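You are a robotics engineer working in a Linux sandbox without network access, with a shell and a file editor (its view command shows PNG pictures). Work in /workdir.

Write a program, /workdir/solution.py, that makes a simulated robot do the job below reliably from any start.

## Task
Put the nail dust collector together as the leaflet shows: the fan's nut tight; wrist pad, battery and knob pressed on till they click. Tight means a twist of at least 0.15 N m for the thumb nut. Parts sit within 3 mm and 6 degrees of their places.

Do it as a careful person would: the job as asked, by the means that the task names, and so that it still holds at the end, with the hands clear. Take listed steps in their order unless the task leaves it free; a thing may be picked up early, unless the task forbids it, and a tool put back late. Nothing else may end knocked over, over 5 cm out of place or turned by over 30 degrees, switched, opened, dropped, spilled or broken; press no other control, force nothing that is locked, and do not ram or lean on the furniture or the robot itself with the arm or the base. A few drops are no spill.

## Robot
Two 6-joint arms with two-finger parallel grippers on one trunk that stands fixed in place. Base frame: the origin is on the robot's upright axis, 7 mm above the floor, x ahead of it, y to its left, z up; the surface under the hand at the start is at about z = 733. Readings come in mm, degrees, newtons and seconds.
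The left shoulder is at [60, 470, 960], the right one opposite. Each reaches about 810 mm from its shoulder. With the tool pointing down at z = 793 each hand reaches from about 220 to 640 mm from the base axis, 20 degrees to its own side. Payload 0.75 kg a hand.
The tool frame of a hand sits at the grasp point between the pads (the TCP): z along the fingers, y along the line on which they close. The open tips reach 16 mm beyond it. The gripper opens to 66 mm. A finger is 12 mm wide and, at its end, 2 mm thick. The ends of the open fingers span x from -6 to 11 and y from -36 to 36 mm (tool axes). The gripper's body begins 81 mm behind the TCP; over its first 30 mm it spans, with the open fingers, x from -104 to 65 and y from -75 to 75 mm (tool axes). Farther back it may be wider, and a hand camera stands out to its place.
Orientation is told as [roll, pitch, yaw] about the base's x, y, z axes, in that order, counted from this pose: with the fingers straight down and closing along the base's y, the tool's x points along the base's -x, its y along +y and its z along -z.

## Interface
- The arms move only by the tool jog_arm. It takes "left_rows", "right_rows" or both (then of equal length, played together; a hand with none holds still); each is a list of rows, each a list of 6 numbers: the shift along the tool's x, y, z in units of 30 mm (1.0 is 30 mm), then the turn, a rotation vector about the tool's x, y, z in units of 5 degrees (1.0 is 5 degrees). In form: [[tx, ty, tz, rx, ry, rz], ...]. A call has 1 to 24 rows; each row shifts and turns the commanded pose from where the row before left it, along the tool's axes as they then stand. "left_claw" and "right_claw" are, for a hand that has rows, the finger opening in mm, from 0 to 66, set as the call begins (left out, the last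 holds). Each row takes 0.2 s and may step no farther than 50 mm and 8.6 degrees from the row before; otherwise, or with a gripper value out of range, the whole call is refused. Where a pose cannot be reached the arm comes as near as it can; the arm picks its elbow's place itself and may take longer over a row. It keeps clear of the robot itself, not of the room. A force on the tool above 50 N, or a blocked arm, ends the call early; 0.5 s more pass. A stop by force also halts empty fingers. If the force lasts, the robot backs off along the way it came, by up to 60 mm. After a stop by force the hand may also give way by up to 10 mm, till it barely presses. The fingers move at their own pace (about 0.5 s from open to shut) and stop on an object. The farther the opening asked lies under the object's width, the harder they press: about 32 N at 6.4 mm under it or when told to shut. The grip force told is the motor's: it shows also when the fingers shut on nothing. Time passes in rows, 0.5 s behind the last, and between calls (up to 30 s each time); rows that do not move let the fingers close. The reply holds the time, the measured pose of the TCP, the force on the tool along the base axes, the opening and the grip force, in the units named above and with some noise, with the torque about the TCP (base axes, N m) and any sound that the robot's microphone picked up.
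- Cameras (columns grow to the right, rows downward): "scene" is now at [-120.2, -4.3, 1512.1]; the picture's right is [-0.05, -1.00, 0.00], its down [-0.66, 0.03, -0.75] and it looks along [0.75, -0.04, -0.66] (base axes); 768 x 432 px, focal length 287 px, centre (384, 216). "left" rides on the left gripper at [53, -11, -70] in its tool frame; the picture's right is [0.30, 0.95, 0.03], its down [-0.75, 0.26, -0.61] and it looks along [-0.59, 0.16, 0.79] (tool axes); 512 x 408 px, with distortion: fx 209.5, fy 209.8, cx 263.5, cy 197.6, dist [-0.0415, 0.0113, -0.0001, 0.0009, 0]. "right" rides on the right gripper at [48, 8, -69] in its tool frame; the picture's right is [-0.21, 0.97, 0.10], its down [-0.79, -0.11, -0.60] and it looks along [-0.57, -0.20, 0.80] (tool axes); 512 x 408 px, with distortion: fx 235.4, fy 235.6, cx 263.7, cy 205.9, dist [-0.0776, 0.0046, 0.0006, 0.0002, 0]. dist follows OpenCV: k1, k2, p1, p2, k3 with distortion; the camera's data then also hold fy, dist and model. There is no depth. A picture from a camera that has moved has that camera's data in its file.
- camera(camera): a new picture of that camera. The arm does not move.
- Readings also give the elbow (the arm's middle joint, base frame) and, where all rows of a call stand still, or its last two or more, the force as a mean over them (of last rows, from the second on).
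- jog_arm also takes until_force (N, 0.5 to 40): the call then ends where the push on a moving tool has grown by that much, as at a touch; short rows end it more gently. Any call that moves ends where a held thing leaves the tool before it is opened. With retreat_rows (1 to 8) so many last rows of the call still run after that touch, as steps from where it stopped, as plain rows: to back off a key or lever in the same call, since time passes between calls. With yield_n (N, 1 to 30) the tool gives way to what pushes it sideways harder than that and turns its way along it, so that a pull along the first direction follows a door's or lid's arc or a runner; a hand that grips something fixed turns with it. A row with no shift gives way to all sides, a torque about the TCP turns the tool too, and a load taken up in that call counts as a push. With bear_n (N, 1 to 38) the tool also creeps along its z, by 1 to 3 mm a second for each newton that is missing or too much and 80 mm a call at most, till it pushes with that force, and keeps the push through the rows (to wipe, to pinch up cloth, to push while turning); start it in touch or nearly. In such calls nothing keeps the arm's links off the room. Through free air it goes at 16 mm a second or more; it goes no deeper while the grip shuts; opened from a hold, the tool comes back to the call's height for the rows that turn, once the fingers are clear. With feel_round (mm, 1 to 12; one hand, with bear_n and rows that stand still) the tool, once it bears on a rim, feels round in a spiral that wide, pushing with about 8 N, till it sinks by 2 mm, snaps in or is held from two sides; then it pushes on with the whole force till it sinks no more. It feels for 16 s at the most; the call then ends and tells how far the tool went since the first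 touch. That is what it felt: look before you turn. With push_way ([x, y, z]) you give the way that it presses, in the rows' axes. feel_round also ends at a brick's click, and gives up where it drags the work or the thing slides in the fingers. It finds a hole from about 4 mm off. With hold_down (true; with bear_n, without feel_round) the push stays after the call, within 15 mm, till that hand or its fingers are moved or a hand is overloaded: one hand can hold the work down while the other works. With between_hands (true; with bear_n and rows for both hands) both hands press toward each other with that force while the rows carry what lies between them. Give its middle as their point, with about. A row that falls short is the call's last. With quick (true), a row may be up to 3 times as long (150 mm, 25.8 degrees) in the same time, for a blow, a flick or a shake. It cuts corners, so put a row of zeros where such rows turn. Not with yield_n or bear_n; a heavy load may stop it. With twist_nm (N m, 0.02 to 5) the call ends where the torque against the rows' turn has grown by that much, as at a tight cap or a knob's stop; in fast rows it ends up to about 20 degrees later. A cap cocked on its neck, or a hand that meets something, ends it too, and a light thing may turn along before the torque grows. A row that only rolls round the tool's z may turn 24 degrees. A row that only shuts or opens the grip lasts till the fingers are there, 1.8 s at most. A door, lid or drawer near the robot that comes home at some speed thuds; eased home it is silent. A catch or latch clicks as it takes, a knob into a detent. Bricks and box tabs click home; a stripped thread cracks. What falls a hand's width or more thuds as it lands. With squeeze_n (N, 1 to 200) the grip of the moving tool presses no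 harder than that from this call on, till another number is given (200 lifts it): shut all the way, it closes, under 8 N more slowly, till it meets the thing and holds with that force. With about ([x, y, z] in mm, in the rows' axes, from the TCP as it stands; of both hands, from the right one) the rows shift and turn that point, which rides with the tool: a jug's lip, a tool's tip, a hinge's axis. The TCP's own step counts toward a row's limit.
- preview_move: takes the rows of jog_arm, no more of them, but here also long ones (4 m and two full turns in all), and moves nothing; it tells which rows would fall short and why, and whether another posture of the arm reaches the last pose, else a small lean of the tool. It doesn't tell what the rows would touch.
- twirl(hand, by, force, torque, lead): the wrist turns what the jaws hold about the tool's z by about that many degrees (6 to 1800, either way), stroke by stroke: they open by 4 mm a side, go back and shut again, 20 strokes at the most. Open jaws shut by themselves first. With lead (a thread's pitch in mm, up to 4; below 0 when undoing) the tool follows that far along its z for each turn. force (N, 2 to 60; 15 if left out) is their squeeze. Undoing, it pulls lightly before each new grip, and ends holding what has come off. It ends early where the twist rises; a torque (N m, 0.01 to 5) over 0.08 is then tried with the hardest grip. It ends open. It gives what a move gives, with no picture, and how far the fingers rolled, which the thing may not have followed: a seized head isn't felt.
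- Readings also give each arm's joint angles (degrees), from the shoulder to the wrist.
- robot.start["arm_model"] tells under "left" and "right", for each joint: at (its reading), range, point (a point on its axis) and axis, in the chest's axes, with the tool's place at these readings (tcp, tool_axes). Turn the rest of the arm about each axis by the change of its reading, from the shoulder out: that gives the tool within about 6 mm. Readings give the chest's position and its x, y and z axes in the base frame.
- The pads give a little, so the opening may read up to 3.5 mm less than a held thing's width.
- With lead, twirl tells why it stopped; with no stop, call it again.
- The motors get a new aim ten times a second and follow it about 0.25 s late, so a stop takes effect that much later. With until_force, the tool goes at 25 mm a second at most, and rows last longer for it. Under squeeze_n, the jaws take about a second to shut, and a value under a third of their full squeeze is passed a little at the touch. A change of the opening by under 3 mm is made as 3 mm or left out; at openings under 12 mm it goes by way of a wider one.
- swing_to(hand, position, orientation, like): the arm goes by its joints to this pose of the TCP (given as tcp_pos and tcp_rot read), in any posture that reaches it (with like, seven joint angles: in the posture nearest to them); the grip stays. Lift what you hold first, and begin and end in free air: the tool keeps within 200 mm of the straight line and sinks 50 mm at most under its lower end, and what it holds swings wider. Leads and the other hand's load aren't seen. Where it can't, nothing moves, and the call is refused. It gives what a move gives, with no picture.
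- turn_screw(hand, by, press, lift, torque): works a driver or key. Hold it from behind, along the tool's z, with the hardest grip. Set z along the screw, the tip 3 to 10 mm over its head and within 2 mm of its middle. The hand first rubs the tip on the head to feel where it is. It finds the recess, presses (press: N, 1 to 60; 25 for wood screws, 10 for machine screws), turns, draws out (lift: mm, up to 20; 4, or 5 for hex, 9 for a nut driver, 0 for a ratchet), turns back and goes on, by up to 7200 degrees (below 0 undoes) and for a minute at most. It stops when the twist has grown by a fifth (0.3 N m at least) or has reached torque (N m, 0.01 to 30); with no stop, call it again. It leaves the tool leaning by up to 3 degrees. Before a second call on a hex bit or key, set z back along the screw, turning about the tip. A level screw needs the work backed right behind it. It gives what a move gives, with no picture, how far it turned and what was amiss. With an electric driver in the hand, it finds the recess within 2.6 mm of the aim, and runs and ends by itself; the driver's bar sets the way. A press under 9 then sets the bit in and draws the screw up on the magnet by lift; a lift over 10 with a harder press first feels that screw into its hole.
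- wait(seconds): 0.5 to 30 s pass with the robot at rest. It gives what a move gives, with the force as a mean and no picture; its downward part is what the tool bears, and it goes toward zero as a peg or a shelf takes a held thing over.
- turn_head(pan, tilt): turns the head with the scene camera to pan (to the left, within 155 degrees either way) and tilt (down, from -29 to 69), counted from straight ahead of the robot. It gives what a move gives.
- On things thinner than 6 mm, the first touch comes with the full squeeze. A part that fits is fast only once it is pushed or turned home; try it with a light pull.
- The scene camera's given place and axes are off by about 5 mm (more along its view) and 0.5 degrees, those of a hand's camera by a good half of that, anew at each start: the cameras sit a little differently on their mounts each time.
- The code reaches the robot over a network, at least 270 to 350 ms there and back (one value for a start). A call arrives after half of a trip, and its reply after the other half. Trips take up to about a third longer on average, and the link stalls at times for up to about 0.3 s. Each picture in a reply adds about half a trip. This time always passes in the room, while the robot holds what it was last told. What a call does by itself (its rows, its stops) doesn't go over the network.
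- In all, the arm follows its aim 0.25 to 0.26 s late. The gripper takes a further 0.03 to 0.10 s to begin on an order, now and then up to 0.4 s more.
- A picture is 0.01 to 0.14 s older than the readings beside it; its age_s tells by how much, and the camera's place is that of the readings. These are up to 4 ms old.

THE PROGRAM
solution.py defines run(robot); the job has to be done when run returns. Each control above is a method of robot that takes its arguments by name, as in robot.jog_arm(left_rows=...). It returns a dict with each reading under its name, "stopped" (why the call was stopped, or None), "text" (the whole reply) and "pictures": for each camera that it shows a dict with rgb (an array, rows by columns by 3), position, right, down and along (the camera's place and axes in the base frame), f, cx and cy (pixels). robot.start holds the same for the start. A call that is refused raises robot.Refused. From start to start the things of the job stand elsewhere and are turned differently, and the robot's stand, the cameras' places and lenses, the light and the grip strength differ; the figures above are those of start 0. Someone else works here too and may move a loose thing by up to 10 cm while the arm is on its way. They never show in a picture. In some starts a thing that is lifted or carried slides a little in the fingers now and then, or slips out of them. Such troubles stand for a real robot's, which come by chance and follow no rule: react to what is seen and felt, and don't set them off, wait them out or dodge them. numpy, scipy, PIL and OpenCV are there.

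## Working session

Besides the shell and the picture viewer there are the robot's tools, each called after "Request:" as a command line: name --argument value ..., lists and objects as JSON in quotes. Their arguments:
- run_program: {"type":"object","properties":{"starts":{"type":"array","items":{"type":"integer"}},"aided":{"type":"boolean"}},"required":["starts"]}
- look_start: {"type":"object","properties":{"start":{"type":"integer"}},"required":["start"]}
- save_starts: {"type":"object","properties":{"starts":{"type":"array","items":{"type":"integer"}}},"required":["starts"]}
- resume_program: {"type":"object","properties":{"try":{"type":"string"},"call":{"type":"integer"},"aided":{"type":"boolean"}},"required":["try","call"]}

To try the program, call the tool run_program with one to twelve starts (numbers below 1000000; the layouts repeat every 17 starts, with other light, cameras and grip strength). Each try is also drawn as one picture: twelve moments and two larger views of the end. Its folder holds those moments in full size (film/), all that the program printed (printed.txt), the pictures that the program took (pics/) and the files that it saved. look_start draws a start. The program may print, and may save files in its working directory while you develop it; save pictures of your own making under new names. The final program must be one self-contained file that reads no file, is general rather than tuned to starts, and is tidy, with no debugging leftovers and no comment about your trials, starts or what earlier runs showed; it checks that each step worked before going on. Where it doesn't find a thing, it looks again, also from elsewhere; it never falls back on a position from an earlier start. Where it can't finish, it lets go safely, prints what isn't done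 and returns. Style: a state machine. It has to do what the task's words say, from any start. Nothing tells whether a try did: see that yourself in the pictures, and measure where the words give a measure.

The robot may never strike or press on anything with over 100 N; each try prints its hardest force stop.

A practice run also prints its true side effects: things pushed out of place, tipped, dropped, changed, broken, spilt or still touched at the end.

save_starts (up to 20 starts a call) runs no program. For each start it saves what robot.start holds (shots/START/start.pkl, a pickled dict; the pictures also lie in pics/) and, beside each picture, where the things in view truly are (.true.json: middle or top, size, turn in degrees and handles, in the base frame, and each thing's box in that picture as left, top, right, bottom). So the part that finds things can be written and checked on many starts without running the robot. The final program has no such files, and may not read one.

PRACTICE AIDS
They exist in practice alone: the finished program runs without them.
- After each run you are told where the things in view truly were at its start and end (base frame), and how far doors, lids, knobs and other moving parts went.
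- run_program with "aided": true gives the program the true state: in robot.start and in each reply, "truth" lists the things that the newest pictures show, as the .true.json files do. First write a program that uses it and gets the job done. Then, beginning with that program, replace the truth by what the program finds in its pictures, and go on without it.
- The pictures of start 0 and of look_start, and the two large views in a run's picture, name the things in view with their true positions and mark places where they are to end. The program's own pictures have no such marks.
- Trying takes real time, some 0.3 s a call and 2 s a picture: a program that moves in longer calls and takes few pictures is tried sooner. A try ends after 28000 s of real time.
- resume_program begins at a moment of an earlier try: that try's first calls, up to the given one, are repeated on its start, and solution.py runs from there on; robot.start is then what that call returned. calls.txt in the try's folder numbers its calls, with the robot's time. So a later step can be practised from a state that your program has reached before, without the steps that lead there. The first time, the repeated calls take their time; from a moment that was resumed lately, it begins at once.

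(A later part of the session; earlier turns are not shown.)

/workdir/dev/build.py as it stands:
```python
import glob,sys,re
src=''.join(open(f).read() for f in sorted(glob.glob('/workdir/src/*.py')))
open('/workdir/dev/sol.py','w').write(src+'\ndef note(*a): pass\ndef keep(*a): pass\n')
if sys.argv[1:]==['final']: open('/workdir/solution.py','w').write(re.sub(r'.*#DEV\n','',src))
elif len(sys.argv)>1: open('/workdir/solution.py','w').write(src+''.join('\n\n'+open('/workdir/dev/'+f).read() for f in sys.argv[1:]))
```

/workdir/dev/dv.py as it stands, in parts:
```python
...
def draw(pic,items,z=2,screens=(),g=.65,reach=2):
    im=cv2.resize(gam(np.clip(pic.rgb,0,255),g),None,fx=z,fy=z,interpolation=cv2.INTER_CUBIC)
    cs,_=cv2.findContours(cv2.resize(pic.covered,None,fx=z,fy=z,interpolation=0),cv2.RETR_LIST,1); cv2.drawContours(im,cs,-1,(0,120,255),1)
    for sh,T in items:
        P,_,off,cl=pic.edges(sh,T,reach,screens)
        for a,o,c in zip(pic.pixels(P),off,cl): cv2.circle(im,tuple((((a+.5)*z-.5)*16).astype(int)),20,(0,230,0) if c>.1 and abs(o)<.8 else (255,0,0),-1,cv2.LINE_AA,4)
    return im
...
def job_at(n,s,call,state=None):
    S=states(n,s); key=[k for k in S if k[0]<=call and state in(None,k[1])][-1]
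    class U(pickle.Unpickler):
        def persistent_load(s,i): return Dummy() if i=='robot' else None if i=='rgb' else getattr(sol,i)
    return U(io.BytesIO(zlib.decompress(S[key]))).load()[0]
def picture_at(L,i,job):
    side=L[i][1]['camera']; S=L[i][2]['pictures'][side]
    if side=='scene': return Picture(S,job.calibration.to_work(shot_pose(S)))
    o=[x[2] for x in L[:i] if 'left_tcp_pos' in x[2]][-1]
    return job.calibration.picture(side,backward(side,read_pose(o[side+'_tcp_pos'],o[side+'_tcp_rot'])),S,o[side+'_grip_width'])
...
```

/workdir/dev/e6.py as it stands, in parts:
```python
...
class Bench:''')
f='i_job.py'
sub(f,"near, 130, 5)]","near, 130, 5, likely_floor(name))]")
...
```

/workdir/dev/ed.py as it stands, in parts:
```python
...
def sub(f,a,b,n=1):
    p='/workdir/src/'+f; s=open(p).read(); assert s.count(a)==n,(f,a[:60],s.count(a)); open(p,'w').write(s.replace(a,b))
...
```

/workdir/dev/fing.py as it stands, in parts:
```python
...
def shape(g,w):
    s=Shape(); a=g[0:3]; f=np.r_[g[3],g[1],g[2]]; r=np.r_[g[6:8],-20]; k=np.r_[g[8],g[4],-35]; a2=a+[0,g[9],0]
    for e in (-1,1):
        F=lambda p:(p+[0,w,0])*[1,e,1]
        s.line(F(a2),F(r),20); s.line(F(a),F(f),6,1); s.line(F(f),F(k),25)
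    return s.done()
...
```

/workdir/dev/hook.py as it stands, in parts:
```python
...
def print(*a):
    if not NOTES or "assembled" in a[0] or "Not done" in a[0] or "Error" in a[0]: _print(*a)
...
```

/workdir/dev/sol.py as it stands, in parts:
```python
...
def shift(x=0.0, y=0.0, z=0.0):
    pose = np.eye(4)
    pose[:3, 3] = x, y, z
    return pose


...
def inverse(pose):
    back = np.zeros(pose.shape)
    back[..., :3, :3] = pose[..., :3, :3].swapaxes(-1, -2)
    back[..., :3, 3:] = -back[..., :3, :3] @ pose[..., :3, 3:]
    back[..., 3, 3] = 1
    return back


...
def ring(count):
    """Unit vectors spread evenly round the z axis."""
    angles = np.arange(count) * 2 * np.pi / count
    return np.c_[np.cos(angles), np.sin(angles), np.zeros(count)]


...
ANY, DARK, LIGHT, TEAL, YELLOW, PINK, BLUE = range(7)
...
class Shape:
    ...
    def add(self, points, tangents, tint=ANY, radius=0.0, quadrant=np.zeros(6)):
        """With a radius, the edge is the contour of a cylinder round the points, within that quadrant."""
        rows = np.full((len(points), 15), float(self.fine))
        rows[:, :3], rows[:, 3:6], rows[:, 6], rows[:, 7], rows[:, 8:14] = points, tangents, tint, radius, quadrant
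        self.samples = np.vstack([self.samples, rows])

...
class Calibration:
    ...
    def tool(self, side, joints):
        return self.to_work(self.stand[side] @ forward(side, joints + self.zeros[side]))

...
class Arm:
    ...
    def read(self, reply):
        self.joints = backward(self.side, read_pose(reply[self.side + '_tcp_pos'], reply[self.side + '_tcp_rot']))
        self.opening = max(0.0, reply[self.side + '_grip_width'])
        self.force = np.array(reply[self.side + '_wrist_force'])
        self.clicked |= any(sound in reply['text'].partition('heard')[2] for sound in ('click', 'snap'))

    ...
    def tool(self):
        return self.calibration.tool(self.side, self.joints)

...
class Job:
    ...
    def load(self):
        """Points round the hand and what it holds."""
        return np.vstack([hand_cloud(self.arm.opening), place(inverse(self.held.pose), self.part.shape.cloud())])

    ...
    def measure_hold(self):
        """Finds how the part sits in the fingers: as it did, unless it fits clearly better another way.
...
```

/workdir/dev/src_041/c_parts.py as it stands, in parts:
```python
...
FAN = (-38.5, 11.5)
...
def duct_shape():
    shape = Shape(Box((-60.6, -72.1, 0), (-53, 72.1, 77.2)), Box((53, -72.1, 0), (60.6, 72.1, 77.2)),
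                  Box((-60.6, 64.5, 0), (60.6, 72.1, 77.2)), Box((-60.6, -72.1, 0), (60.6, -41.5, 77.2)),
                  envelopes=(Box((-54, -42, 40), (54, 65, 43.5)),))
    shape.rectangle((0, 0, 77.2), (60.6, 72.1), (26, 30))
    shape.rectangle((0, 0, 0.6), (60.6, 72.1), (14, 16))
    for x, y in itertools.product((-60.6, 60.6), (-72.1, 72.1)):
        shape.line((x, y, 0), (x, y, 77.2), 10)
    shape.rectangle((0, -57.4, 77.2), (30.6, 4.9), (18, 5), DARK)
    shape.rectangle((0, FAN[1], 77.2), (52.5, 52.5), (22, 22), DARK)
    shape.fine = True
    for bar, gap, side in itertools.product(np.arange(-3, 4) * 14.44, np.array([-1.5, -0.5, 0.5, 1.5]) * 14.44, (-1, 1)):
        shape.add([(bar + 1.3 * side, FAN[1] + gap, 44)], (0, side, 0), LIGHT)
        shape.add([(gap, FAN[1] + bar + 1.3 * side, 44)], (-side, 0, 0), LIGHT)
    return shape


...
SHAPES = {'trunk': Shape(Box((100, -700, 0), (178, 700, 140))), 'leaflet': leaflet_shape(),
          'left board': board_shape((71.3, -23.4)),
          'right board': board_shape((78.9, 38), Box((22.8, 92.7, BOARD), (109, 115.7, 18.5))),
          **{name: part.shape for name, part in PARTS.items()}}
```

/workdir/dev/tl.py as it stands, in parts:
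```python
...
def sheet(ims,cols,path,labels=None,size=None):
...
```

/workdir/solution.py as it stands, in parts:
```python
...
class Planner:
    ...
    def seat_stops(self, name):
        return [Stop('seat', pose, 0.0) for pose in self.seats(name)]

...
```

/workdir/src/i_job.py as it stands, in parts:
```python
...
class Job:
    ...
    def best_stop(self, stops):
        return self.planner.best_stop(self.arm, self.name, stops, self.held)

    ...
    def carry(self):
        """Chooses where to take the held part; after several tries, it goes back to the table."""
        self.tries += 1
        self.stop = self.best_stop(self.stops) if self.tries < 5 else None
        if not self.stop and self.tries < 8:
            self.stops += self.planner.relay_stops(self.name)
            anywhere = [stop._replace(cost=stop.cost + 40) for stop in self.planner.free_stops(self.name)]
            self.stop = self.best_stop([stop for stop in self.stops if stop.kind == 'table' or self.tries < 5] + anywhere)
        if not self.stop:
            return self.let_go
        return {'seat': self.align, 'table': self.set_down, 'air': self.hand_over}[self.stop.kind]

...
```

```bash
cd /workdir && cat src/h_planner.py; cat dev/dv.py
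```

```text
# ---------------------------------------------------------------- planning

Plan = namedtuple('Plan', 'cost arm grasp skew')
# Where a hand may take a part: to its 'seat', to the 'table', or to a place in the 'air' for the other hand, the taker.
# The cost is that of getting it on from there.
Stop = namedtuple('Stop', 'kind pose cost taker', defaults=(None,))
# By how much the closing line may be out of true, about the tool's x and the vertical; the part turns as the fingers shut.
SQUARE = (0, 0)
SKEWS = tuple(itertools.product((0, -7, 7, -14, 14, -21, 21), (0, -12, 12, -24, 24, -36, 36, -48, 48)))
TAKING, LEAVING = 19, 9  # by how much the fingers have to open beyond a part's width
RELAY_COST, HANDOVER_COST = 6.0, 12.0
SMALL_PARTS, LONG_PARTS = ('nut', 'knob', 'battery'), ('pad', 'battery')
HANDY_PLACES = ((300, 0), (350, 150), (350, -150), (420, 400), (420, -400), (560, 250), (560, -250))


def remoteness(bases):
    """The cost of working on a base at these poses."""
    near, far = np.sort([length((bases @ shift(*FAN))[..., :2, 3] - shoulder[:2]) for shoulder in SHOULDERS.values()], 0)
    return np.maximum(near - 550, 0) / 30 + np.maximum(far - 580, 0) / 40


def dragged(base, pull):
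    """The pose of the base after that pull on its shaft; it trails a little."""
    shaft = place(base, (*FAN, 0))
    return shift(*(shaft + pull)) @ turn(z=np.cross(shaft - base[:3, 3], pull)[2] / 400) @ shift(*-shaft) @ base


def skewed(grasp, skew, up):
    """The tool's pose in the frame of the part, in which `up` is given too."""
    (lean, twist), pinch = skew, grasp.pose @ PINCH
    return pinch @ turn(*twist * up @ pinch[:3, :3]) @ turn(x=lean) @ shift(z=-abs(lean) * grasp.width / 250) @ inverse(PINCH)


def skew_costs(shape, grasp):
    """The wider the grasp and the larger the part, the less readily it turns."""
    size = length(shape.cloud() - (grasp.pose @ PINCH)[:3, 3]).max()
    return np.square(SKEWS) @ (1 / 50, ((grasp.width + size / 12) / 300) ** 2)


def crowding(givers, taker):
    """For each of the giving hand's grasps, the cost of having the taking hand so near."""
    def gaps(frames, opening, other_opening):
        points = hand_cloud(opening) @ frames[:, :3, :3].swapaxes(1, 2) + frames[:, None, :3, 3]
        return hand_shape(other_opening).distance(points).min(1)

    frames, width = inverse(taker.pose) @ np.array([giver.pose for giver in givers]), max(giver.width for giver in givers)
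    gap = np.minimum(gaps(frames, width, taker.width + TAKING), gaps(inverse(frames), taker.width + TAKING, width))
    return np.where(gap > 10, 40 / np.maximum(gap, 10), np.inf)


class Planner:
    """Chooses arms, grasps, places and paths."""

    def __init__(self, arms, bench):
        self.arms, self.bench = arms, bench

    def tool_costs(self, arm, tools, cloud, *ignored, rise=45, spare=5):
        """The cost of working with the tool at each pose: endless where it is out of reach or would collide."""
        flat = tools.reshape(-1, 4, 4)
        room = np.minimum(leeway(arm.solve(flat)), leeway(arm.solve(shift(z=rise) @ flat)))
        costs, reached = np.full(len(flat), np.inf), room > spare
        if reached.any():
            gap = self.bench.clearance(flat[reached], cloud, *ignored)
            costs[reached] = np.where(gap > 1, 12 / room[reached] + 3 / np.maximum(gap, 1), np.inf)
        return costs.reshape(tools.shape[:-2])

    def grasp_costs(self, arm, name, poses, choices, spare=5, play=TAKING):
        """Costs by pose of the part and grasp."""
        costs = np.zeros((len(poses), len(choices)))
        for width in {grasp.width for grasp in choices}:
            group = [i for i, grasp in enumerate(choices) if grasp.width == width]
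            tools = np.reshape(poses, (-1, 1, 4, 4)) @ np.array([choices[i].pose for i in group])
            costs[:, group] = self.tool_costs(arm, tools, shutting_cloud(width, play), name, spare=spare)
        return costs

    def best_pick(self, name, stops, failed):
        """The cheapest way to take the part to one of the stops, unlike the tool poses that have failed if need be."""
        pose, choices, plans = self.bench.poses[name], PARTS[name].grasps, [Plan(np.inf, None, None, SQUARE)]
        variants = [grasp._replace(pose=skewed(grasp, skew, pose[2, :3])) for grasp in choices for skew in SKEWS]
        extras = np.array([grasp.cost + skew_costs(SHAPES[name], grasp) for grasp in choices])
        extras += [[sum(3 * (length(between(tool, pose @ grasp.pose)) < 35) for tool in failed)] for grasp in choices]
        for arm in self.arms if stops else ():
            costs = self.grasp_costs(arm, name, [pose], variants).reshape(extras.shape) + extras
            usable = np.flatnonzero(np.isfinite(costs).any(1))
            if len(usable):
                costs[usable] += self.stop_costs(arm, name, stops, [choices[i] for i in usable]).min(0)[:, None]
                grasp, skew = np.unravel_index(costs.argmin(), costs.shape)
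                plans.append(Plan(costs.min(), arm, choices[grasp], SKEWS[skew]))
        return min(plans, key=lambda plan: plan.cost)

    def in_the_way(self, goal):
        """The loose parts that the base would meet on its way to the goal, or that would be hard to take beside it there."""
        def gap(name, base):
            return SHAPES['base'].distance(place(inverse(base) @ self.bench.poses[name], SHAPES[name].cloud())).min()

        start = self.bench.poses['base']
        way = [dragged(start, ((goal - start) @ shift(*FAN))[:3, 3] * share) for share in (0.4, 0.7, 1)]
        return [name for name in self.bench.loose()
                if min(gap(name, base) for base in way) < 2 or name in SMALL_PARTS and gap(name, goal) < 22]

    def base_stops(self):
        """Poses to which the base can be slid and at which a hand can turn the nut, the best first."""
        start, room = self.bench.poses['base'], self.bench.room(0, 'base', *SMALL_PARTS)
        pulls = lattice((300, -180, 0), (520, 180, 0), 10) - start[:3, 3] * (1, 1, 0)
        halfway, poses = (np.array([dragged(start, pull * share) for pull in pulls]) for share in (0.5, 1))
        costs = 30 / (self.margins('base', poses, room) + 3) + 20 / (self.margins('base', halfway, room) + 4)
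        costs += remoteness(poses) + length(pulls) / 500
        possible = np.flatnonzero(self.margins('base', poses, self.bench.room(0, 'base', *self.bench.loose())))
        stops = [Stop('table', poses[i], costs[i] + 3 * len(self.in_the_way(poses[i])) + 4 * (not self.nut_turners(poses[i], 16)))
                 for i in possible if self.nut_turners(poses[i], 11)]
        return sorted(stops, key=lambda stop: stop.cost)[:60]

    def opening(self, name, grasp, tool, least):
        """How wide the fingers can open round the part without coming near anything else."""
        plays = np.linspace(max(29, least + 6), least, 5)
        gaps = np.array([self.bench.clearance(tool[None], shutting_cloud(grasp.width, play), name)[0] for play in plays])
        return min(66.0, grasp.width + plays[np.argmax(gaps > min(6, gaps[-1] - 0.5))])

    def seats(self, name):
        part = PARTS[name]
        return [self.bench.poses[part.host] @ part.seat @ turn(z=yaw) for yaw in part.turns]

    def seatings(self, name):
        """Poses of the part in its guide."""
        return [shift(z=PARTS[name].entry * share) @ seat for seat in self.seats(name)[:4] for share in (0, 0.5, 1)]

    def seat_stops(self, name):
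        return [Stop('seat', pose, 0.0) for pose in self.seats(name)]

    def stop_costs(self, arm, name, stops, choices, spare=5):
        """Costs by stop and grasp."""
        costs = self.grasp_costs(arm, name, [stop.pose for stop in stops], choices, spare=spare, play=LEAVING)
        for row, stop in zip(costs, stops):
            row += stop.cost
            if stop.taker:
                row += np.inf if stop.taker.arm is arm else crowding(choices, stop.taker.grasp)
        return costs

    def best_stop(self, arm, name, stops, held):
        """The best of the stops for the part as it is held, if any can be reached."""
        if not stops:
            return None
        moves = np.abs(arm.solve(np.array([stop.pose for stop in stops]) @ held.pose) - arm.joints).max(1)
        costs = self.stop_costs(arm, name, stops, [held], spare=0.5)[:, 0] + moves / 100
        return stops[costs.argmin()] if np.isfinite(costs.min()) else None

    def margins(self, name, poses, room):
        """For each pose, how much of the surface is free round the part."""
        cloud = place(poses[0], SHAPES[name].cloud())
        corners = cloud[cv2.convexHull(np.rint(cloud[:, :2]).astype(np.int32), returnPoints=False)[:, 0]]
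        rim = np.vstack([np.linspace(a, b, int(length(b - a) / 12) + 1, False) for a, b in zip(corners, np.roll(corners, 1, 0))])
        points = place(inverse(poses[0]), np.vstack([rim, (rim[::3] + rim.mean(0)) / 2]))
        return self.bench.sample(room, points @ poses[:, :3, :3].swapaxes(1, 2) + poses[:, None, :3, 3]).min(1)

    def free_stops(self, name):
        """Free poses for the part on the table or a board, in easy reach of one arm or of both, each with a cost."""
        surfaces = [(self.bench.room(height, name), height, cost) for height, cost in ((0, 0), (BOARD, 1.5))]
        spots, stops = np.array([shift(x, y) for x, y in lattice((240, -480), (660, 480), 15)]), []
        for rest, yaw, (room, height, cost) in itertools.product(PARTS[name].rests, range(0, 360, 20), surfaces):
            poses = spots @ shift(z=height) @ turn(z=yaw) @ rest.pose
            margins = self.margins(name, poses, room)
            poses, costs = poses[margins > 7], cost + 20 / margins[margins > 7]
            for best in {(costs + length(poses[:, :2, 3] - handy) / 80).argmin() for handy in HANDY_PLACES if len(poses)}:
                stops.append(Stop('table', poses[best], costs[best] + rest.cost))
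        return stops

    def holding_costs(self, name, poses):
        """Costs by arm, pose of the part and grasp."""
        return np.array([self.grasp_costs(arm, name, poses, PARTS[name].grasps, spare=10) for arm in self.arms])

    def meetings(self, name):
        """Poses for the part in free air between the arms."""
        spots = np.array([shift(x, y, 130) for x, y in lattice((330, -90), (450, 90), 30)])
        free = self.bench.clearance(spots, lattice((-90, -150, -60), (90, 150, -60), 30), name)
        spot = spots[np.argmax(free - length(spots[:, :2, 3] - (370, 0)) / 10)]
        return [spot @ shift(z=height) @ turn(z=yaw) @ turn(y=pitch) @ turn(x=roll) for height, yaw, pitch, roll
                in itertools.product((0, 50), range(0, 360, 30), range(-60, 61, 30), range(0, 360, 30))]

    def air_stops(self, name, poses, holds, onward):
        """For each arm and each grasp with which it may give the part, the best meeting with the other arm."""
        choices, stops = PARTS[name].grasps, {}
        crowded = np.array([crowding(choices, grasp) + grasp.cost for grasp in choices])
        steepness = (np.array(poses)[:, None] @ np.array([grasp.pose for grasp in choices]))[..., 2, 1] ** 2
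        for giver, given in itertools.product((0, 1), range(len(choices))):
            taking = holds[1 - giver] + 4 * steepness + onward[1 - giver] + HANDOVER_COST
            totals = taking + crowded[:, given] + holds[giver, :, given, None]
            pose, taken = np.unravel_index(totals.argmin(), totals.shape)
            if np.isfinite(totals.min()):
                plan = Plan(taking[pose, taken] + choices[taken].cost, self.arms[1 - giver], choices[taken], SQUARE)
                stops[giver, pose, taken] = Stop('air', poses[pose], plan.cost, plan)
        return list(stops.values())

    def relay_stops(self, name):
        """Places where the part can change from one grasp to another, each with the cost of getting it on to its seat."""
        choices, free, relays = PARTS[name].grasps, self.free_stops(name), []
        meetings = self.meetings(name) if name in LONG_PARTS else []
        resting, aloft = (self.holding_costs(name, poses) for poses in ([stop.pose for stop in free], meetings))
        for _ in range(3):
            onward = np.array([self.stop_costs(arm, name, self.seat_stops(name) + relays, choices).min(0) for arm in self.arms])
            totals = (resting + onward[:, None] + [grasp.cost for grasp in choices]).min((0, 2)) + RELAY_COST
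            relays = [stop._replace(cost=stop.cost + total) for stop, total in zip(free, totals) if np.isfinite(total)]
            relays += self.air_stops(name, meetings, aloft, onward) if meetings else []
        return relays

    def nut_turners(self, base, spare=5):
        """The arms that can stand upright over the shaft, the one with most leeway first."""
        tools = base @ shift(*FAN, 62) @ np.array([turn(z=yaw) @ turn(y=180) for yaw in (0, 120, 240)])
        room = {arm: leeway(arm.solve(tools)).max() for arm in self.arms}
        return sorted((arm for arm in room if room[arm] > spare), key=room.get, reverse=True)

    def presser(self, name, point):
        """The arm and the tool's pose, as upright as can be, that put the shut fingertips on the point."""
        tilts, yaws = lattice((-40, 0), (40, 355), 5).T
        tools = np.array([shift(*point) @ turn(z=yaw) @ turn(y=180 + tilt) @ shift(-PAD_MIDDLE + PAD_HALF * np.clip(tilt / 10, -1, 1), 0, -TIP)
                          for tilt, yaw in zip(tilts, yaws)])
        costs = np.array([self.tool_costs(arm, tools, hand_cloud(0), name, rise=30) + (tilts / 20) ** 2 for arm in self.arms])
        if not np.isfinite(costs.min()):
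            raise Setback('no hand reaches it')
        arm, tool = np.unravel_index(costs.argmin(), costs.shape)
        return self.arms[arm], tools[tool]

    def base_too_far(self):
        """Whether no hand can turn the nut, or the bare base could stand much handier."""
        base = self.bench.poses['base']
        return not self.nut_turners(base, 9) or (
            self.bench.fitted == ['base'] and any(stop.cost < remoteness(base) - 0.5 for stop in self.base_stops()))

    def viewpoints(self, arm, point, distance, sideways=0.0, slant=0, rolls=range(-150, 151, 30), tilt=0, cant=0):
        """Costs and joint angles, the cheapest first, of poses from which the hand camera has the point in free view."""
        aimed = shift(*point) @ turn(z=bearing(point - SHOULDERS[arm.side])) @ turn(x=cant)
        tools = np.array([aimed @ turn(y=180 - lean) @ turn(z=roll) @ shift(0.2 * distance - 37, sideways, -distance)
                          for lean in range(tilt, 70, 5) for roll in rolls])
        joints = arm.solve(tools)
        slants = arccos(unit((tools @ (50, 0, -70, 1))[:, :3] - point)[:, 2])
        costs = self.tool_costs(arm, tools, hand_cloud(66), rise=0) + ((slants - slant) / 20) ** 2 + np.abs(joints - arm.joints).max(1) / 200
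        costs[self.bench.clearance(tools, hand_cloud(66)) < 22] = np.inf
        return [(costs[i], joints[i]) for i in costs.argsort() if np.isfinite(costs[i])]

    def path(self, arm, goal, cloud, *ignored):
        """Waypoints to the goal's joint angles that keep the cloud round the tool clear, raised and drawn in as needed."""
        lift, tuck = np.array([0, -1, 0, 0, 1, 0]), np.array([0, -1, 1.8, 0, -0.8, 0])
        start, best = arm.joints, (-np.inf, None)
        for first, last, middle in sorted(itertools.product((0, 4, 9, 15), (0, 4, 9, 15), (0, 15, 35)), key=sum):
            corners = [start + lift * first, (start + goal + lift * (first + last)) / 2 + tuck * middle, goal + lift * last]
            corners = [np.clip(joints, *JOINT_RANGE) for joints in corners] + [goal]
            track = np.vstack([np.linspace(a, b, int(np.abs((b - a) / (2, 2, 3, 6, 6, 9)).max()) + 2)
                               for a, b in zip([start] + corners, corners)])
            tools = np.array([arm.calibration.tool(arm.side, joints) for joints in track])
            gaps = self.bench.clearance(tools, cloud, *ignored)
            away = [length((tools - end)[:, :3, 3]) + 40 * length((tools - end)[:, :3, 0]) for end in tools[[0, -1]]]
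            wanted = np.minimum(32, np.minimum(gaps[0] + 0.4 * away[0], gaps[-1] + 0.4 * away[1]) - 3)
            best = max(best, ((gaps - wanted).min(), corners), key=lambda option: option[0])
            if best[0] >= 0:
                break
        note('path', first, last, middle, best[0]) if best[0] < 0 else None  #DEV
        if best[0] < -22:
            raise Setback('no clear path')
        return best[1]
from sol import *
from tl import *
np.set_printoptions(precision=2,suppress=True,linewidth=170)
def given(c):
    U,_,V=np.linalg.svd(np.c_[c['right'],c['down'],c['along']]); T=shift(*c['position']); T[:3,:3]=U@V; return T
def draw(pic,items,z=2,screens=(),g=.65,reach=2):
    im=cv2.resize(gam(np.clip(pic.rgb,0,255),g),None,fx=z,fy=z,interpolation=cv2.INTER_CUBIC)
    cs,_=cv2.findContours(cv2.resize(pic.covered,None,fx=z,fy=z,interpolation=0),cv2.RETR_LIST,1); cv2.drawContours(im,cs,-1,(0,120,255),1)
    for sh,T in items:
        P,_,off,cl=pic.edges(sh,T,reach,screens)
        for a,o,c in zip(pic.pixels(P),off,cl): cv2.circle(im,tuple((((a+.5)*z-.5)*16).astype(int)),20,(0,230,0) if c>.1 and abs(o)<.8 else (255,0,0),-1,cv2.LINE_AA,4)
    return im
def crop(im,pic,P,z,w):
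    u=(pic.pixels(np.array(P,float))*z).astype(int); im=cv2.copyMakeBorder(im,w,w,w,w,0); u=np.clip(u,0,np.array(im.shape[1::-1])-2*w)
    return im[u[1]:u[1]+2*w,u[0]:u[0]+2*w]
def geofit(build,g,free,views,reaches=(5,4,3,3,2,2,2),sig=2.,pose_sig=(.4,.4,.4,.5,.5,3)):
    """views: list of [picture,pose,screens]; fits geometry g and a small pose change per view"""
    g=dict(g); g0=dict(g); n=len(free); P0=[v[1] for v in views]
    for reach in reaches:
        sh=build(**g); ds=[build(**{**g,k:g[k]+.01}) for k in free]; N=n+6*len(views); H=np.zeros((N,N)); b=np.zeros(N); st=[]
        for i,(pic,T,scr) in enumerate(views):
            P,S,off,cl=pic.edges(sh,T,reach,scr); I=list(range(n))+list(range(n+6*i,n+6*i+6))
            W=1/np.square(pose_sig); H[I[n:],I[n:]]+=W; b[I[n:]]-=W*between(P0[i],T)
            if len(P)<5: continue
            cols=[]
            for d in ds:
                Q=d.seen_from(T,pic.eye)[0]; D=Q[None]-P[:,None]; j=length(D).argmin(1); D=D[np.arange(len(P)),j]; D[length(D)>.1]=0; cols.append((D*S).sum(1)/.01)
            J=np.c_[np.array(cols).T,S@T[:3,:3],np.radians(np.cross(P-T[:3,3],S))@T[:3,:3]]; w=cl/(1+(off/(.35*reach))**2)**2
            H[np.ix_(I,I)]+=J.T@(J*w[:,None]); b[I]+=J.T@(w*off); st.append(np.mean((abs(off)<.8)&(cl>.1)))
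        for j,k in enumerate(free): H[j,j]+=1/sig**2; b[j]-=(g[k]-g0[k])/sig**2
        x=np.linalg.solve(H,b)
        for j,k in enumerate(free): g[k]+=x[j]
        for i,v in enumerate(views): v[1]=v[1]@nudge(x[n+6*i:n+6*i+6])
    print(np.array(st),', '.join(f'{k}={v:.1f}' for k,v in g.items())); return g
import io,zlib,sol
class Dummy:
    class Refused(Exception): pass
def states(n,s): return pickle.load(open(f'/workdir/runs/{n:03d}_start{s}/states.pkl','rb'))
def job_at(n,s,call,state=None):
    S=states(n,s); key=[k for k in S if k[0]<=call and state in(None,k[1])][-1]
    class U(pickle.Unpickler):
        def persistent_load(s,i): return Dummy() if i=='robot' else None if i=='rgb' else getattr(sol,i)
    return U(io.BytesIO(zlib.decompress(S[key]))).load()[0]
def picture_at(L,i,job):
    side=L[i][1]['camera']; S=L[i][2]['pictures'][side]
    if side=='scene': return Picture(S,job.calibration.to_work(shot_pose(S)))
    o=[x[2] for x in L[:i] if 'left_tcp_pos' in x[2]][-1]
    return job.calibration.picture(side,backward(side,read_pose(o[side+'_tcp_pos'],o[side+'_tcp_rot'])),S,o[side+'_grip_width'])
KEY={'base':'base','rotor':'rotor','duct':'duct','teal':'teal filter','yellow':'yellow filter','grille':'grille','nut':'nut','pad':'pad','battery':'battery','knob':'knob'}
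def truths(L,i):
    out={}
    for x in L[:i+1]:
        for t in x[2].get('truth',[]):
            out.update({KEY[k]:t for k in KEY if k in t['name'].split() and 'board' not in t['name'] and 'towel' not in t['name'] and 'shirt' not in t['name']})
    return out
```

```bash
cd /workdir && grep -n "def unaliased" -A16 src/d_vision.py; grep -n "def best_fit" -A16 src/d_vision.py; grep -n "aliases" src/*.py; cat dev/hook.py; cat dev/s.sh dev/n.sh dev/u.sh
```

```text
145:def unaliased(shape, match, picture, slack, screens, pivot=None):
146-    """The match, unless one of the shape's aliases fits clearly better."""
147-    others = [fit(shape, match.pose @ alias, [picture], slack, (8, 6, 4, 3, 2, 2), screens, pivot) for alias in shape.aliases]
148-    return max([match] + [other for other in others if other.share > match.share + 0.02], key=lambda option: option.share * option.count ** 0.2)
149-
150-
151-def best_fit(shape, guesses, picture, slack, screens=()):
152-    """The best fit from any of the guesses. The thing is taken to lie flat unless it fits clearly better tilted."""
153-    def best(poses, allowed):
154-        match = max((fit(shape, pose, [picture], allowed, (10, 8, 6, 4, 3, 2, 2), screens) for pose in poses), key=merit)
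155-        return unaliased(shape, match, picture, allowed, screens)
156-
157-    free = best(guesses, slack)
158-    if tilt_of(free.pose) < 0.5:
159-        return free
160-    flat = best([flattened(shape, pose) for pose in [free.pose] + guesses], level(slack))
161-    return flat if merit(flat) > 0.85 * merit(free) else free
151:def best_fit(shape, guesses, picture, slack, screens=()):
152-    """The best fit from any of the guesses. The thing is taken to lie flat unless it fits clearly better tilted."""
153-    def best(poses, allowed):
154-        match = max((fit(shape, pose, [picture], allowed, (10, 8, 6, 4, 3, 2, 2), screens) for pose in poses), key=merit)
155-        return unaliased(shape, match, picture, allowed, screens)
156-
157-    free = best(guesses, slack)
158-    if tilt_of(free.pose) < 0.5:
159-        return free
160-    flat = best([flattened(shape, pose) for pose in [free.pose] + guesses], level(slack))
161-    return flat if merit(flat) > 0.85 * merit(free) else free
162-
163-
164-class EdgeMaps:
165-    """How well the edges of a picture, laid on level planes, agree with each direction and tint."""
166-
167-    def __init__(self, picture, low, high, pitch):
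src/b_outline.py:24:        self.aliases = []  # moves after which most of the edges fit again
src/c_parts.py:82:    shape.aliases = [shift(7.7 * slots) for slots in (-2, -1, 1, 2)]
src/d_vision.py:146:    """The match, unless one of the shape's aliases fits clearly better."""
src/d_vision.py:147:    others = [fit(shape, match.pose @ alias, [picture], slack, (8, 6, 4, 3, 2, 2), screens, pivot) for alias in shape.aliases]
import pickle, time, traceback
np.set_printoptions(precision=1, suppress=True, linewidth=200)
LOG, NOTES, TRUTH = [], [], {}
def note(*a):
    NOTES.append('%d ' % (len(LOG) - 1) + ' '.join('%.2f' % x if isinstance(x, float) else str(x) for x in a))
def keep(*a): LOG[-1][2].setdefault('marks', []).append(a)
def true(name): return next((t for n, t in TRUTH.items() if name.split()[0] in n.split() and 'board' not in n), None)
def true_rel(name, host='base'):
    t, b = true(name), true(host)
    if not t or not b: return None
    s = true('base')['size'][0] / 208
    return 'TRUE', spin(2, -b['yaw']) @ (np.array(t['centre']) - [*b['centre'][:2], b['foot_top_z'][0]]) / s, (t['yaw'] - b['yaw'] + 180) % 360 - 180, t['tilt']
class Tap:
    def __init__(s, r): s.r = r; s.start = r.start; s.Refused = r.Refused; s.add('start', {}, r.start)
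    def add(s, n, k, o):
        LOG.append((n, k, o))
        for t in o.get('truth') or (): TRUTH[t['name']] = t
    def __getattr__(s, n):
        def f(**k):
            try: o = getattr(s.r, n)(**k)
            except s.Refused as e: note('REFUSED', n, e); raise
            s.add(n, k, o); return o
        return f
main = run
_print = print
def print(*a):
    if not NOTES or "assembled" in a[0] or "Not done" in a[0] or "Error" in a[0]: _print(*a)
def run(robot):
    t = time.process_time()
    try: main(Tap(robot))
    except Exception: note(traceback.format_exc()); print(traceback.format_exc()[-600:])
    note('cpu', time.process_time() - t)
    pickle.dump(LOG, open('log.pkl', 'wb')); pickle.dump(STATES, open('states.pkl', 'wb')); open('notes.txt', 'w').write('\n'.join(NOTES) + '\n')
import io, zlib
STATES = {}
class P(pickle.Pickler):
    def persistent_id(s, o):
        if isinstance(o, Tap): return 'robot'
        if isinstance(o, type) and globals().get(o.__name__) is o: return o.__name__
        if isinstance(o, np.ndarray) and o.ndim == 3 and o.shape[0] > 400 and o.shape[1] > 400: return 'rgb'
def snapshot(job, state):
    b = io.BytesIO(); P(b).dump((job, state.__name__, TRUTH)); STATES[len(LOG) - 1, state.__name__] = zlib.compress(b.getvalue(), 1)
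def restore(robot, folder, call, state):
    class U(pickle.Unpickler):
        def persistent_load(s, i): return robot if i == 'robot' else np.zeros((408, 512, 3), np.float32) if i == 'rgb' else globals()[i]
    job, state, truth = U(io.BytesIO(zlib.decompress(pickle.load(open(f'/workdir/runs/{folder}/states.pkl', 'rb'))[call, state]))).load()
    TRUTH.update(truth); job.pictures = []
    class R: start = pickle.load(open('/workdir/shots/0/start.pkl', 'rb'))
    new = Job(R)
    for a, b in zip([job, job.bench, job.planner, job.calibration] + job.arms, [new, new.bench, new.planner, new.calibration] + new.arms): a.__dict__ = {**b.__dict__, **a.__dict__}
    return job
#!/bin/bash
W=${W:-170} ./n.sh "$@" | grep -vE "^[0-9]+ (moved [01]|settled|follow|miss|\{|roll|== (prepare|pick|lift|choose|insert))"
#!/bin/bash
# n.sh run start from to [pattern]
awk -v a=${3:-0} -v b=${4:-99999} '$1+0>=a && $1+0<=b' /workdir/runs/$(printf %03d $1)_start$2/notes.txt | grep -E "${5:-.}" | sed -E 's/\[ +/[/g; s/ +/ /g; s/array//g; s/np.float64//g; s/\. /. /g' | sed -E "s/; the commanded.*//; s/'TRUE', /T/; s/-0\. /0 /g; s/0\. /0 /g" | cut -c1-${W:-190}
#!/bin/bash
# u.sh run : drops and setbacks of each start
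for d in /workdir/runs/$(printf %03d $1)_start*; do s=${d##*start}; echo -n "[$s] "; ./n.sh $1 $s 0 99999 "SETBACK|DROPPED|Error" | sed -E 's/SETBACK //; s/stopped in row [0-9]+ \([a-z]+ hand\): //; s/ \(the readings.*//' | awk '{k=$0; sub(/^[0-9]+ /,"",k); if(k=="test drop") next; if(k==p){n++} else {if(n) printf " x%d",n+1; n=0; printf " | %s",$0}; p=k} END{if(n) printf " x%d",n+1; print ""}'; done
```

```bash
cd /workdir/dev && ./s.sh 41 100 280 420 | head -90
```

```text
284 == carry duct left
284 == set_down duct left
284 set down [405. 165. 5.5 0 0 100 ]
286 hold (0, 0) 0.83 0.95 120 [1.3 -0.1 -2.2 0.1 -2.4 0.1] w 7.30
294 == find duct left
296 recognise duct 0.96 234 360 [405.1 166.2 4. 0 0 100.1] moved 48.31 True
298 track duct 0.94 0.94 343 all 0.94 577 [0.3 -0.1 0.4 0 -0.2 0 ]
298 near left board 0.68 128 [0.8 0 -1.2 0 0 0.1]
298 plan 2.55 left tilt 30.03 skew (0, 0) at [56.5 -9.7 67.9]
301 track duct 0.95 0.95 152 all 0.85 731 [-0.3 -0.2 -0.6 -0.1 0.1 0 ]
304 track duct 0.96 0.96 136 all 0.80 634 [-0.4 -0.2 0.2 -0.1 0.1 -0.1]
307 hold (0, 0) 0.19 0.92 136 [-7.1 0.2 -16.3 0.1 0.3 0.1] w 7.30
307 == carry duct left
307 == align duct left
308 view [71. 70 79.2]
309 hold kept 0.92 0.92 136 [0.1 -0.1 -0.4 0 0 0 ] w 7.30
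309 track base 0.93 0.93 166 all 0.94 166 [0.6 -0.3 0 0 0 -0.1]
309 host base 0.94 163 [0 0 0 0 0 0.]
312 hold kept 0.91 0.91 136 [0.2 0 -0.3 0 0 0 ] w 7.30
312 track base 1.00 1.00 72 all 0.92 238 [-0.4 -0.2 0 0 0 -0.1]
312 host base 0.92 235 [0 0 0 0 0 -0.]
316 leant [-56 -66 0] [-1.4 2.4 5.2 -0.7 0 0.1] [-4.5 5.6 4.2]
317 entered [0.5 1.6 10.6 2.2 -4.2 0.2] [-2.4 5. 2.2] (T([-42. , -14.2, 67.6]), 0.0, 4)
318 sink [-3. 5.5 11.4 0.9 0.6 -0.2] [-3.5 7. 2.6] (T([-41.9, -10 , 68.7]), 0.0, 3)
319 hold kept 0.92 0.92 135 [-0.7 0.1 1. -0.3 -0.1 0 ] w 7.30
319 sunk [-3.5 5.5 12.9 1. 0.8 -0.1] (T([-41.9, -10 , 68.7]), 0.0, 3)
319 SETBACK it does not go in
319 == recover duct left
324 == carry duct left
324 == align duct left
325 view [36.3 34.3 81.1]
326 hold kept 0.89 0.89 136 [0.3 -0.2 -0.8 0.1 0 0.1] w 7.30
326 track base 0.96 0.96 117 all 0.96 117 [-0.3 -0.1 0 0 0 0.2]
326 host base 0.96 117 [0 0 0 0 0 0.]
329 hold kept 0.90 0.90 136 [0.2 0 -0.2 0.1 -0.1 0 ] w 7.30
329 track base 1.00 1.00 72 all 0.98 189 [-0.1 0 0 0 0 0 ]
329 host base 0.98 189 [0 0 0 0 0 -0.]
334 leant [-56 -66 0] [-0.6 1.8 5.6 -0.6 -0.1 0.1] [-4.7 5.9 6.1]
335 entered [0.2 0.7 10.7 2.3 -4.1 0.3] [-3.7 6.2 1. ] (T([-42.3, -15.2, 66.6]), 0.0, 5)
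336 sink [-3. 4.7 11.8 1. 0.6 -0.1] [-3.7 6.7 3.9] (T([-42.2, -11. , 68.7]), 0.0, 2)
337 hold kept 0.92 0.92 135 [-0.3 0.1 0.5 -0.1 -0.1 -0.1] w 7.30
337 sunk [-3.2 4.8 12.5 1.1 0.7 -0.1] (T([-42.2, -11. , 68.7]), 0.0, 2)
337 SETBACK it does not go in
337 == recover duct left
342 == carry duct left
342 == align duct left
344 view [50.4 -0.9 80.2]
345 hold (0, 0) 0.60 0.88 135 [2.8 0.2 -2.9 1.1 -3.4 0.4] w 7.30
345 track base 0.97 0.97 92 all 0.97 92 [0.2 0.3 0 0 0 0 ]
345 host base 0.97 92 [0 0 0 0 0 0.]
348 hold kept 0.90 0.90 136 [0.1 0 -0.2 0 0 0 ] w 7.30
348 track base 1.00 1.00 74 all 0.99 166 [0 0 0 0 0 0.]
348 host base 0.99 166 [0 0 0 0 0 -0.]
354 leant [-56 -66 0] [0.9 2.2 4.3 -0.6 -0.1 -0.4] [-3.5 5.3 4.8]
355 entered [2.7 1.2 9.6 2.1 -3.9 -0.4] [-3.9 6.2 1.2] (T([-40 , -14.7, 66.6]), -1.0, 4)
356 sink [1. 3.3 10.5 0.6 0.2 -0.4] [-3.9 5.8 4.5] (T([-38. , -11. , 68.7]), 0.0, 3)
357 hold kept 0.86 0.86 135 [-0.9 0.2 1.8 -0.4 -0.1 -0.3] w 7.30
357 sunk [0.2 3.6 13. 0.7 0.6 -0.5] (T([-38. , -11. , 68.7]), 0.0, 3)
357 SETBACK it does not go in
357 == recover duct left
362 == carry duct left
362 == align duct left
364 view [0.7 49.4 78. ]
365 hold kept 0.89 0.89 135 [0.2 -0.1 -0.5 0 0 0 ] w 7.30
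365 track base 0.95 0.95 97 all 0.95 97 [0.4 -0.5 0 0 0 0 ]
365 host base 0.95 97 [0 0 0 0 0 0.]
368 hold kept 0.93 0.93 135 [0.1 0 -0.4 0 -0.1 0 ] w 7.30
368 track base 1.00 1.00 74 all 0.97 171 [-0.2 0.1 0 0 0 0.1]
368 host base 0.97 171 [0 0 0 0 0 0.]
373 leant [-56 -66 0] [-0.4 2.7 4.7 -0.3 -0.1 -0.3] [-0.5 1.6 3.9]
374 entered [1.3 0.8 9.9 2.3 -4.1 -0.4] [-1.4 1.9 0.8] (T([-41.3, -15.5, 65.6]), 0.0, 5)
375 sink [-0.8 3.7 10.9 0.7 0.1 -0.5] [-3.8 6.2 5.4] (T([-40.2, -11.5, 67.6]), 0.0, 4)
376 hold (0, 0) 0.79 0.95 133 [1.4 -0.5 -1.2 -1.5 -1.8 -0.3] w 7.30
376 sunk [-2.7 5.3 11.5 2.5 1.6 -0.1] (T([-40.2, -11.5, 67.6]), 0.0, 4)
376 SETBACK it does not go in
376 == recover duct left
381 == carry duct left
381 == let_go duct left
387 == find duct left
389 recognise duct 0.97 349 394 [399.5 167.9 3.8 0.1 0.1 100.4] moved 34.05 True
391 track duct 0.97 0.97 340 all 0.97 689 [0 -0.1 0.3 -0.1 0.1 0 ]
391 near battery 0.87 127 [-6.3 -2.4 0.1 0 1.7 0 ]
391 near left board 0.80 128 [0.9 -0.7 -1.5 0 0 0.2]
391 plan 2.59 left tilt 30.09 skew (0, 0) at [56.5 -4.5 70.9]
395 track duct 0.76 0.76 254 all 0.85 945 [0 -0.2 -0.3 -0.3 -0.2 0 ]
400 track duct 0.60 0.68 172 all 0.79 769 [-0.2 0.2 0.3 0.2 0.1 0.1]
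403 hold (0, 0) 0.57 0.76 130 [-0.6 0.1 1.8 0.2 -1.5 0.2] w 7.30
403 == carry duct left
403 == align duct left
404 view [70.3 70.7 78.3]
```

```bash
cd /workdir/dev && cat > p.py <<'E'
from ed import *
sub('c_parts.py',"""        shape.add([(gap, FAN[1] + bar + 1.3 * side, 44)], (-side, 0, 0), LIGHT)
""","""        shape.add([(gap, FAN[1] + bar + 1.3 * side, 44)], (-side, 0, 0), LIGHT)
    shape.aliases = [shift(*14.44 * way) for way in ring(4)]
""")
E
python p.py && python build.py && cat > q4.py <<'E'
from dv import *
sol.note=lambda *a: print(*a); sol.keep=lambda *a:None
L=load(41,100)
def at(i,st=None):
    J=job_at(41,100,i,st); J.bench.shapes.update(SHAPES); o=[x[2] for x in L[:i] if 'left_tcp_pos' in x[2]][-1]; J.arm.read(o); J.pictures=[picture_at(L,i,J)]; return J
J=at(307,'lift'); p0=J.arm.tool@inverse(J.held.pose); J.measure_hold(); a=draw(picture_at(L,307,J),[(SHAPES['duct'],J.bench.poses['duct'])]); b=draw(picture_at(L,307,J),[(SHAPES['duct'],p0)])
sheet([a,b],2,'a.png',['fit','prior'],(768,612))
E
python q4.py
```

```text
hold (0, 0) 0.187926172752074 0.9826706437452452 119 [  5.87   0.05 -10.09  -0.32   0.27  -0.14] w 7.3
```

View /workdir/pics/a.png

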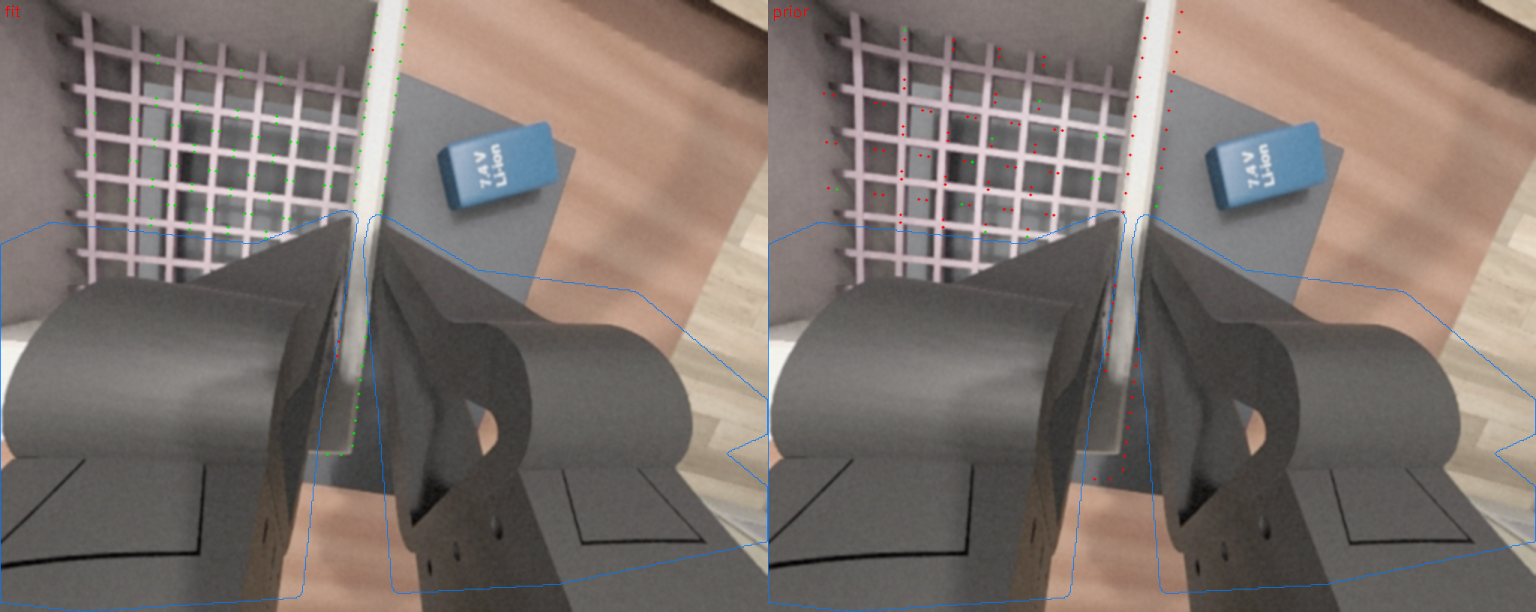

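```bash
cd /workdir/dev && cat > p.py <<'E'
from ed import *
sub('i_job.py',"""        self.tries += 1
        self.stop = self.best_stop(self.stops) if self.tries < 5 else None
""","""        self.tries += 1
        relays = [stop for stop in self.stops if stop.kind != 'seat']
        if len(relays) < len(self.stops):
            self.stops = self.planner.seat_stops(self.name) + relays  # the collector may have moved meanwhile
        self.stop = self.best_stop(self.stops) if self.tries < 5 else None
""")
E
python p.py && python build.py final && cd .. && python -c "import solution" && grep -n "note(\|keep(\|true(\|true_rel\|snapshot\|DEV\|truth" solution.py; awk 'length>130' solution.py | wc -l; wc -l solution.py; python -m pyflakes solution.py 2>&1 | head
```

```text
872:    def note(self, side, joints, picture, found, stay):
883:            self.note(side, None, picture, found, None)
893:        self.note(side, joints, picture, found, len(self.stays) - 1)
28
2284 solution.py
python3.13: No module named pyflakes
```

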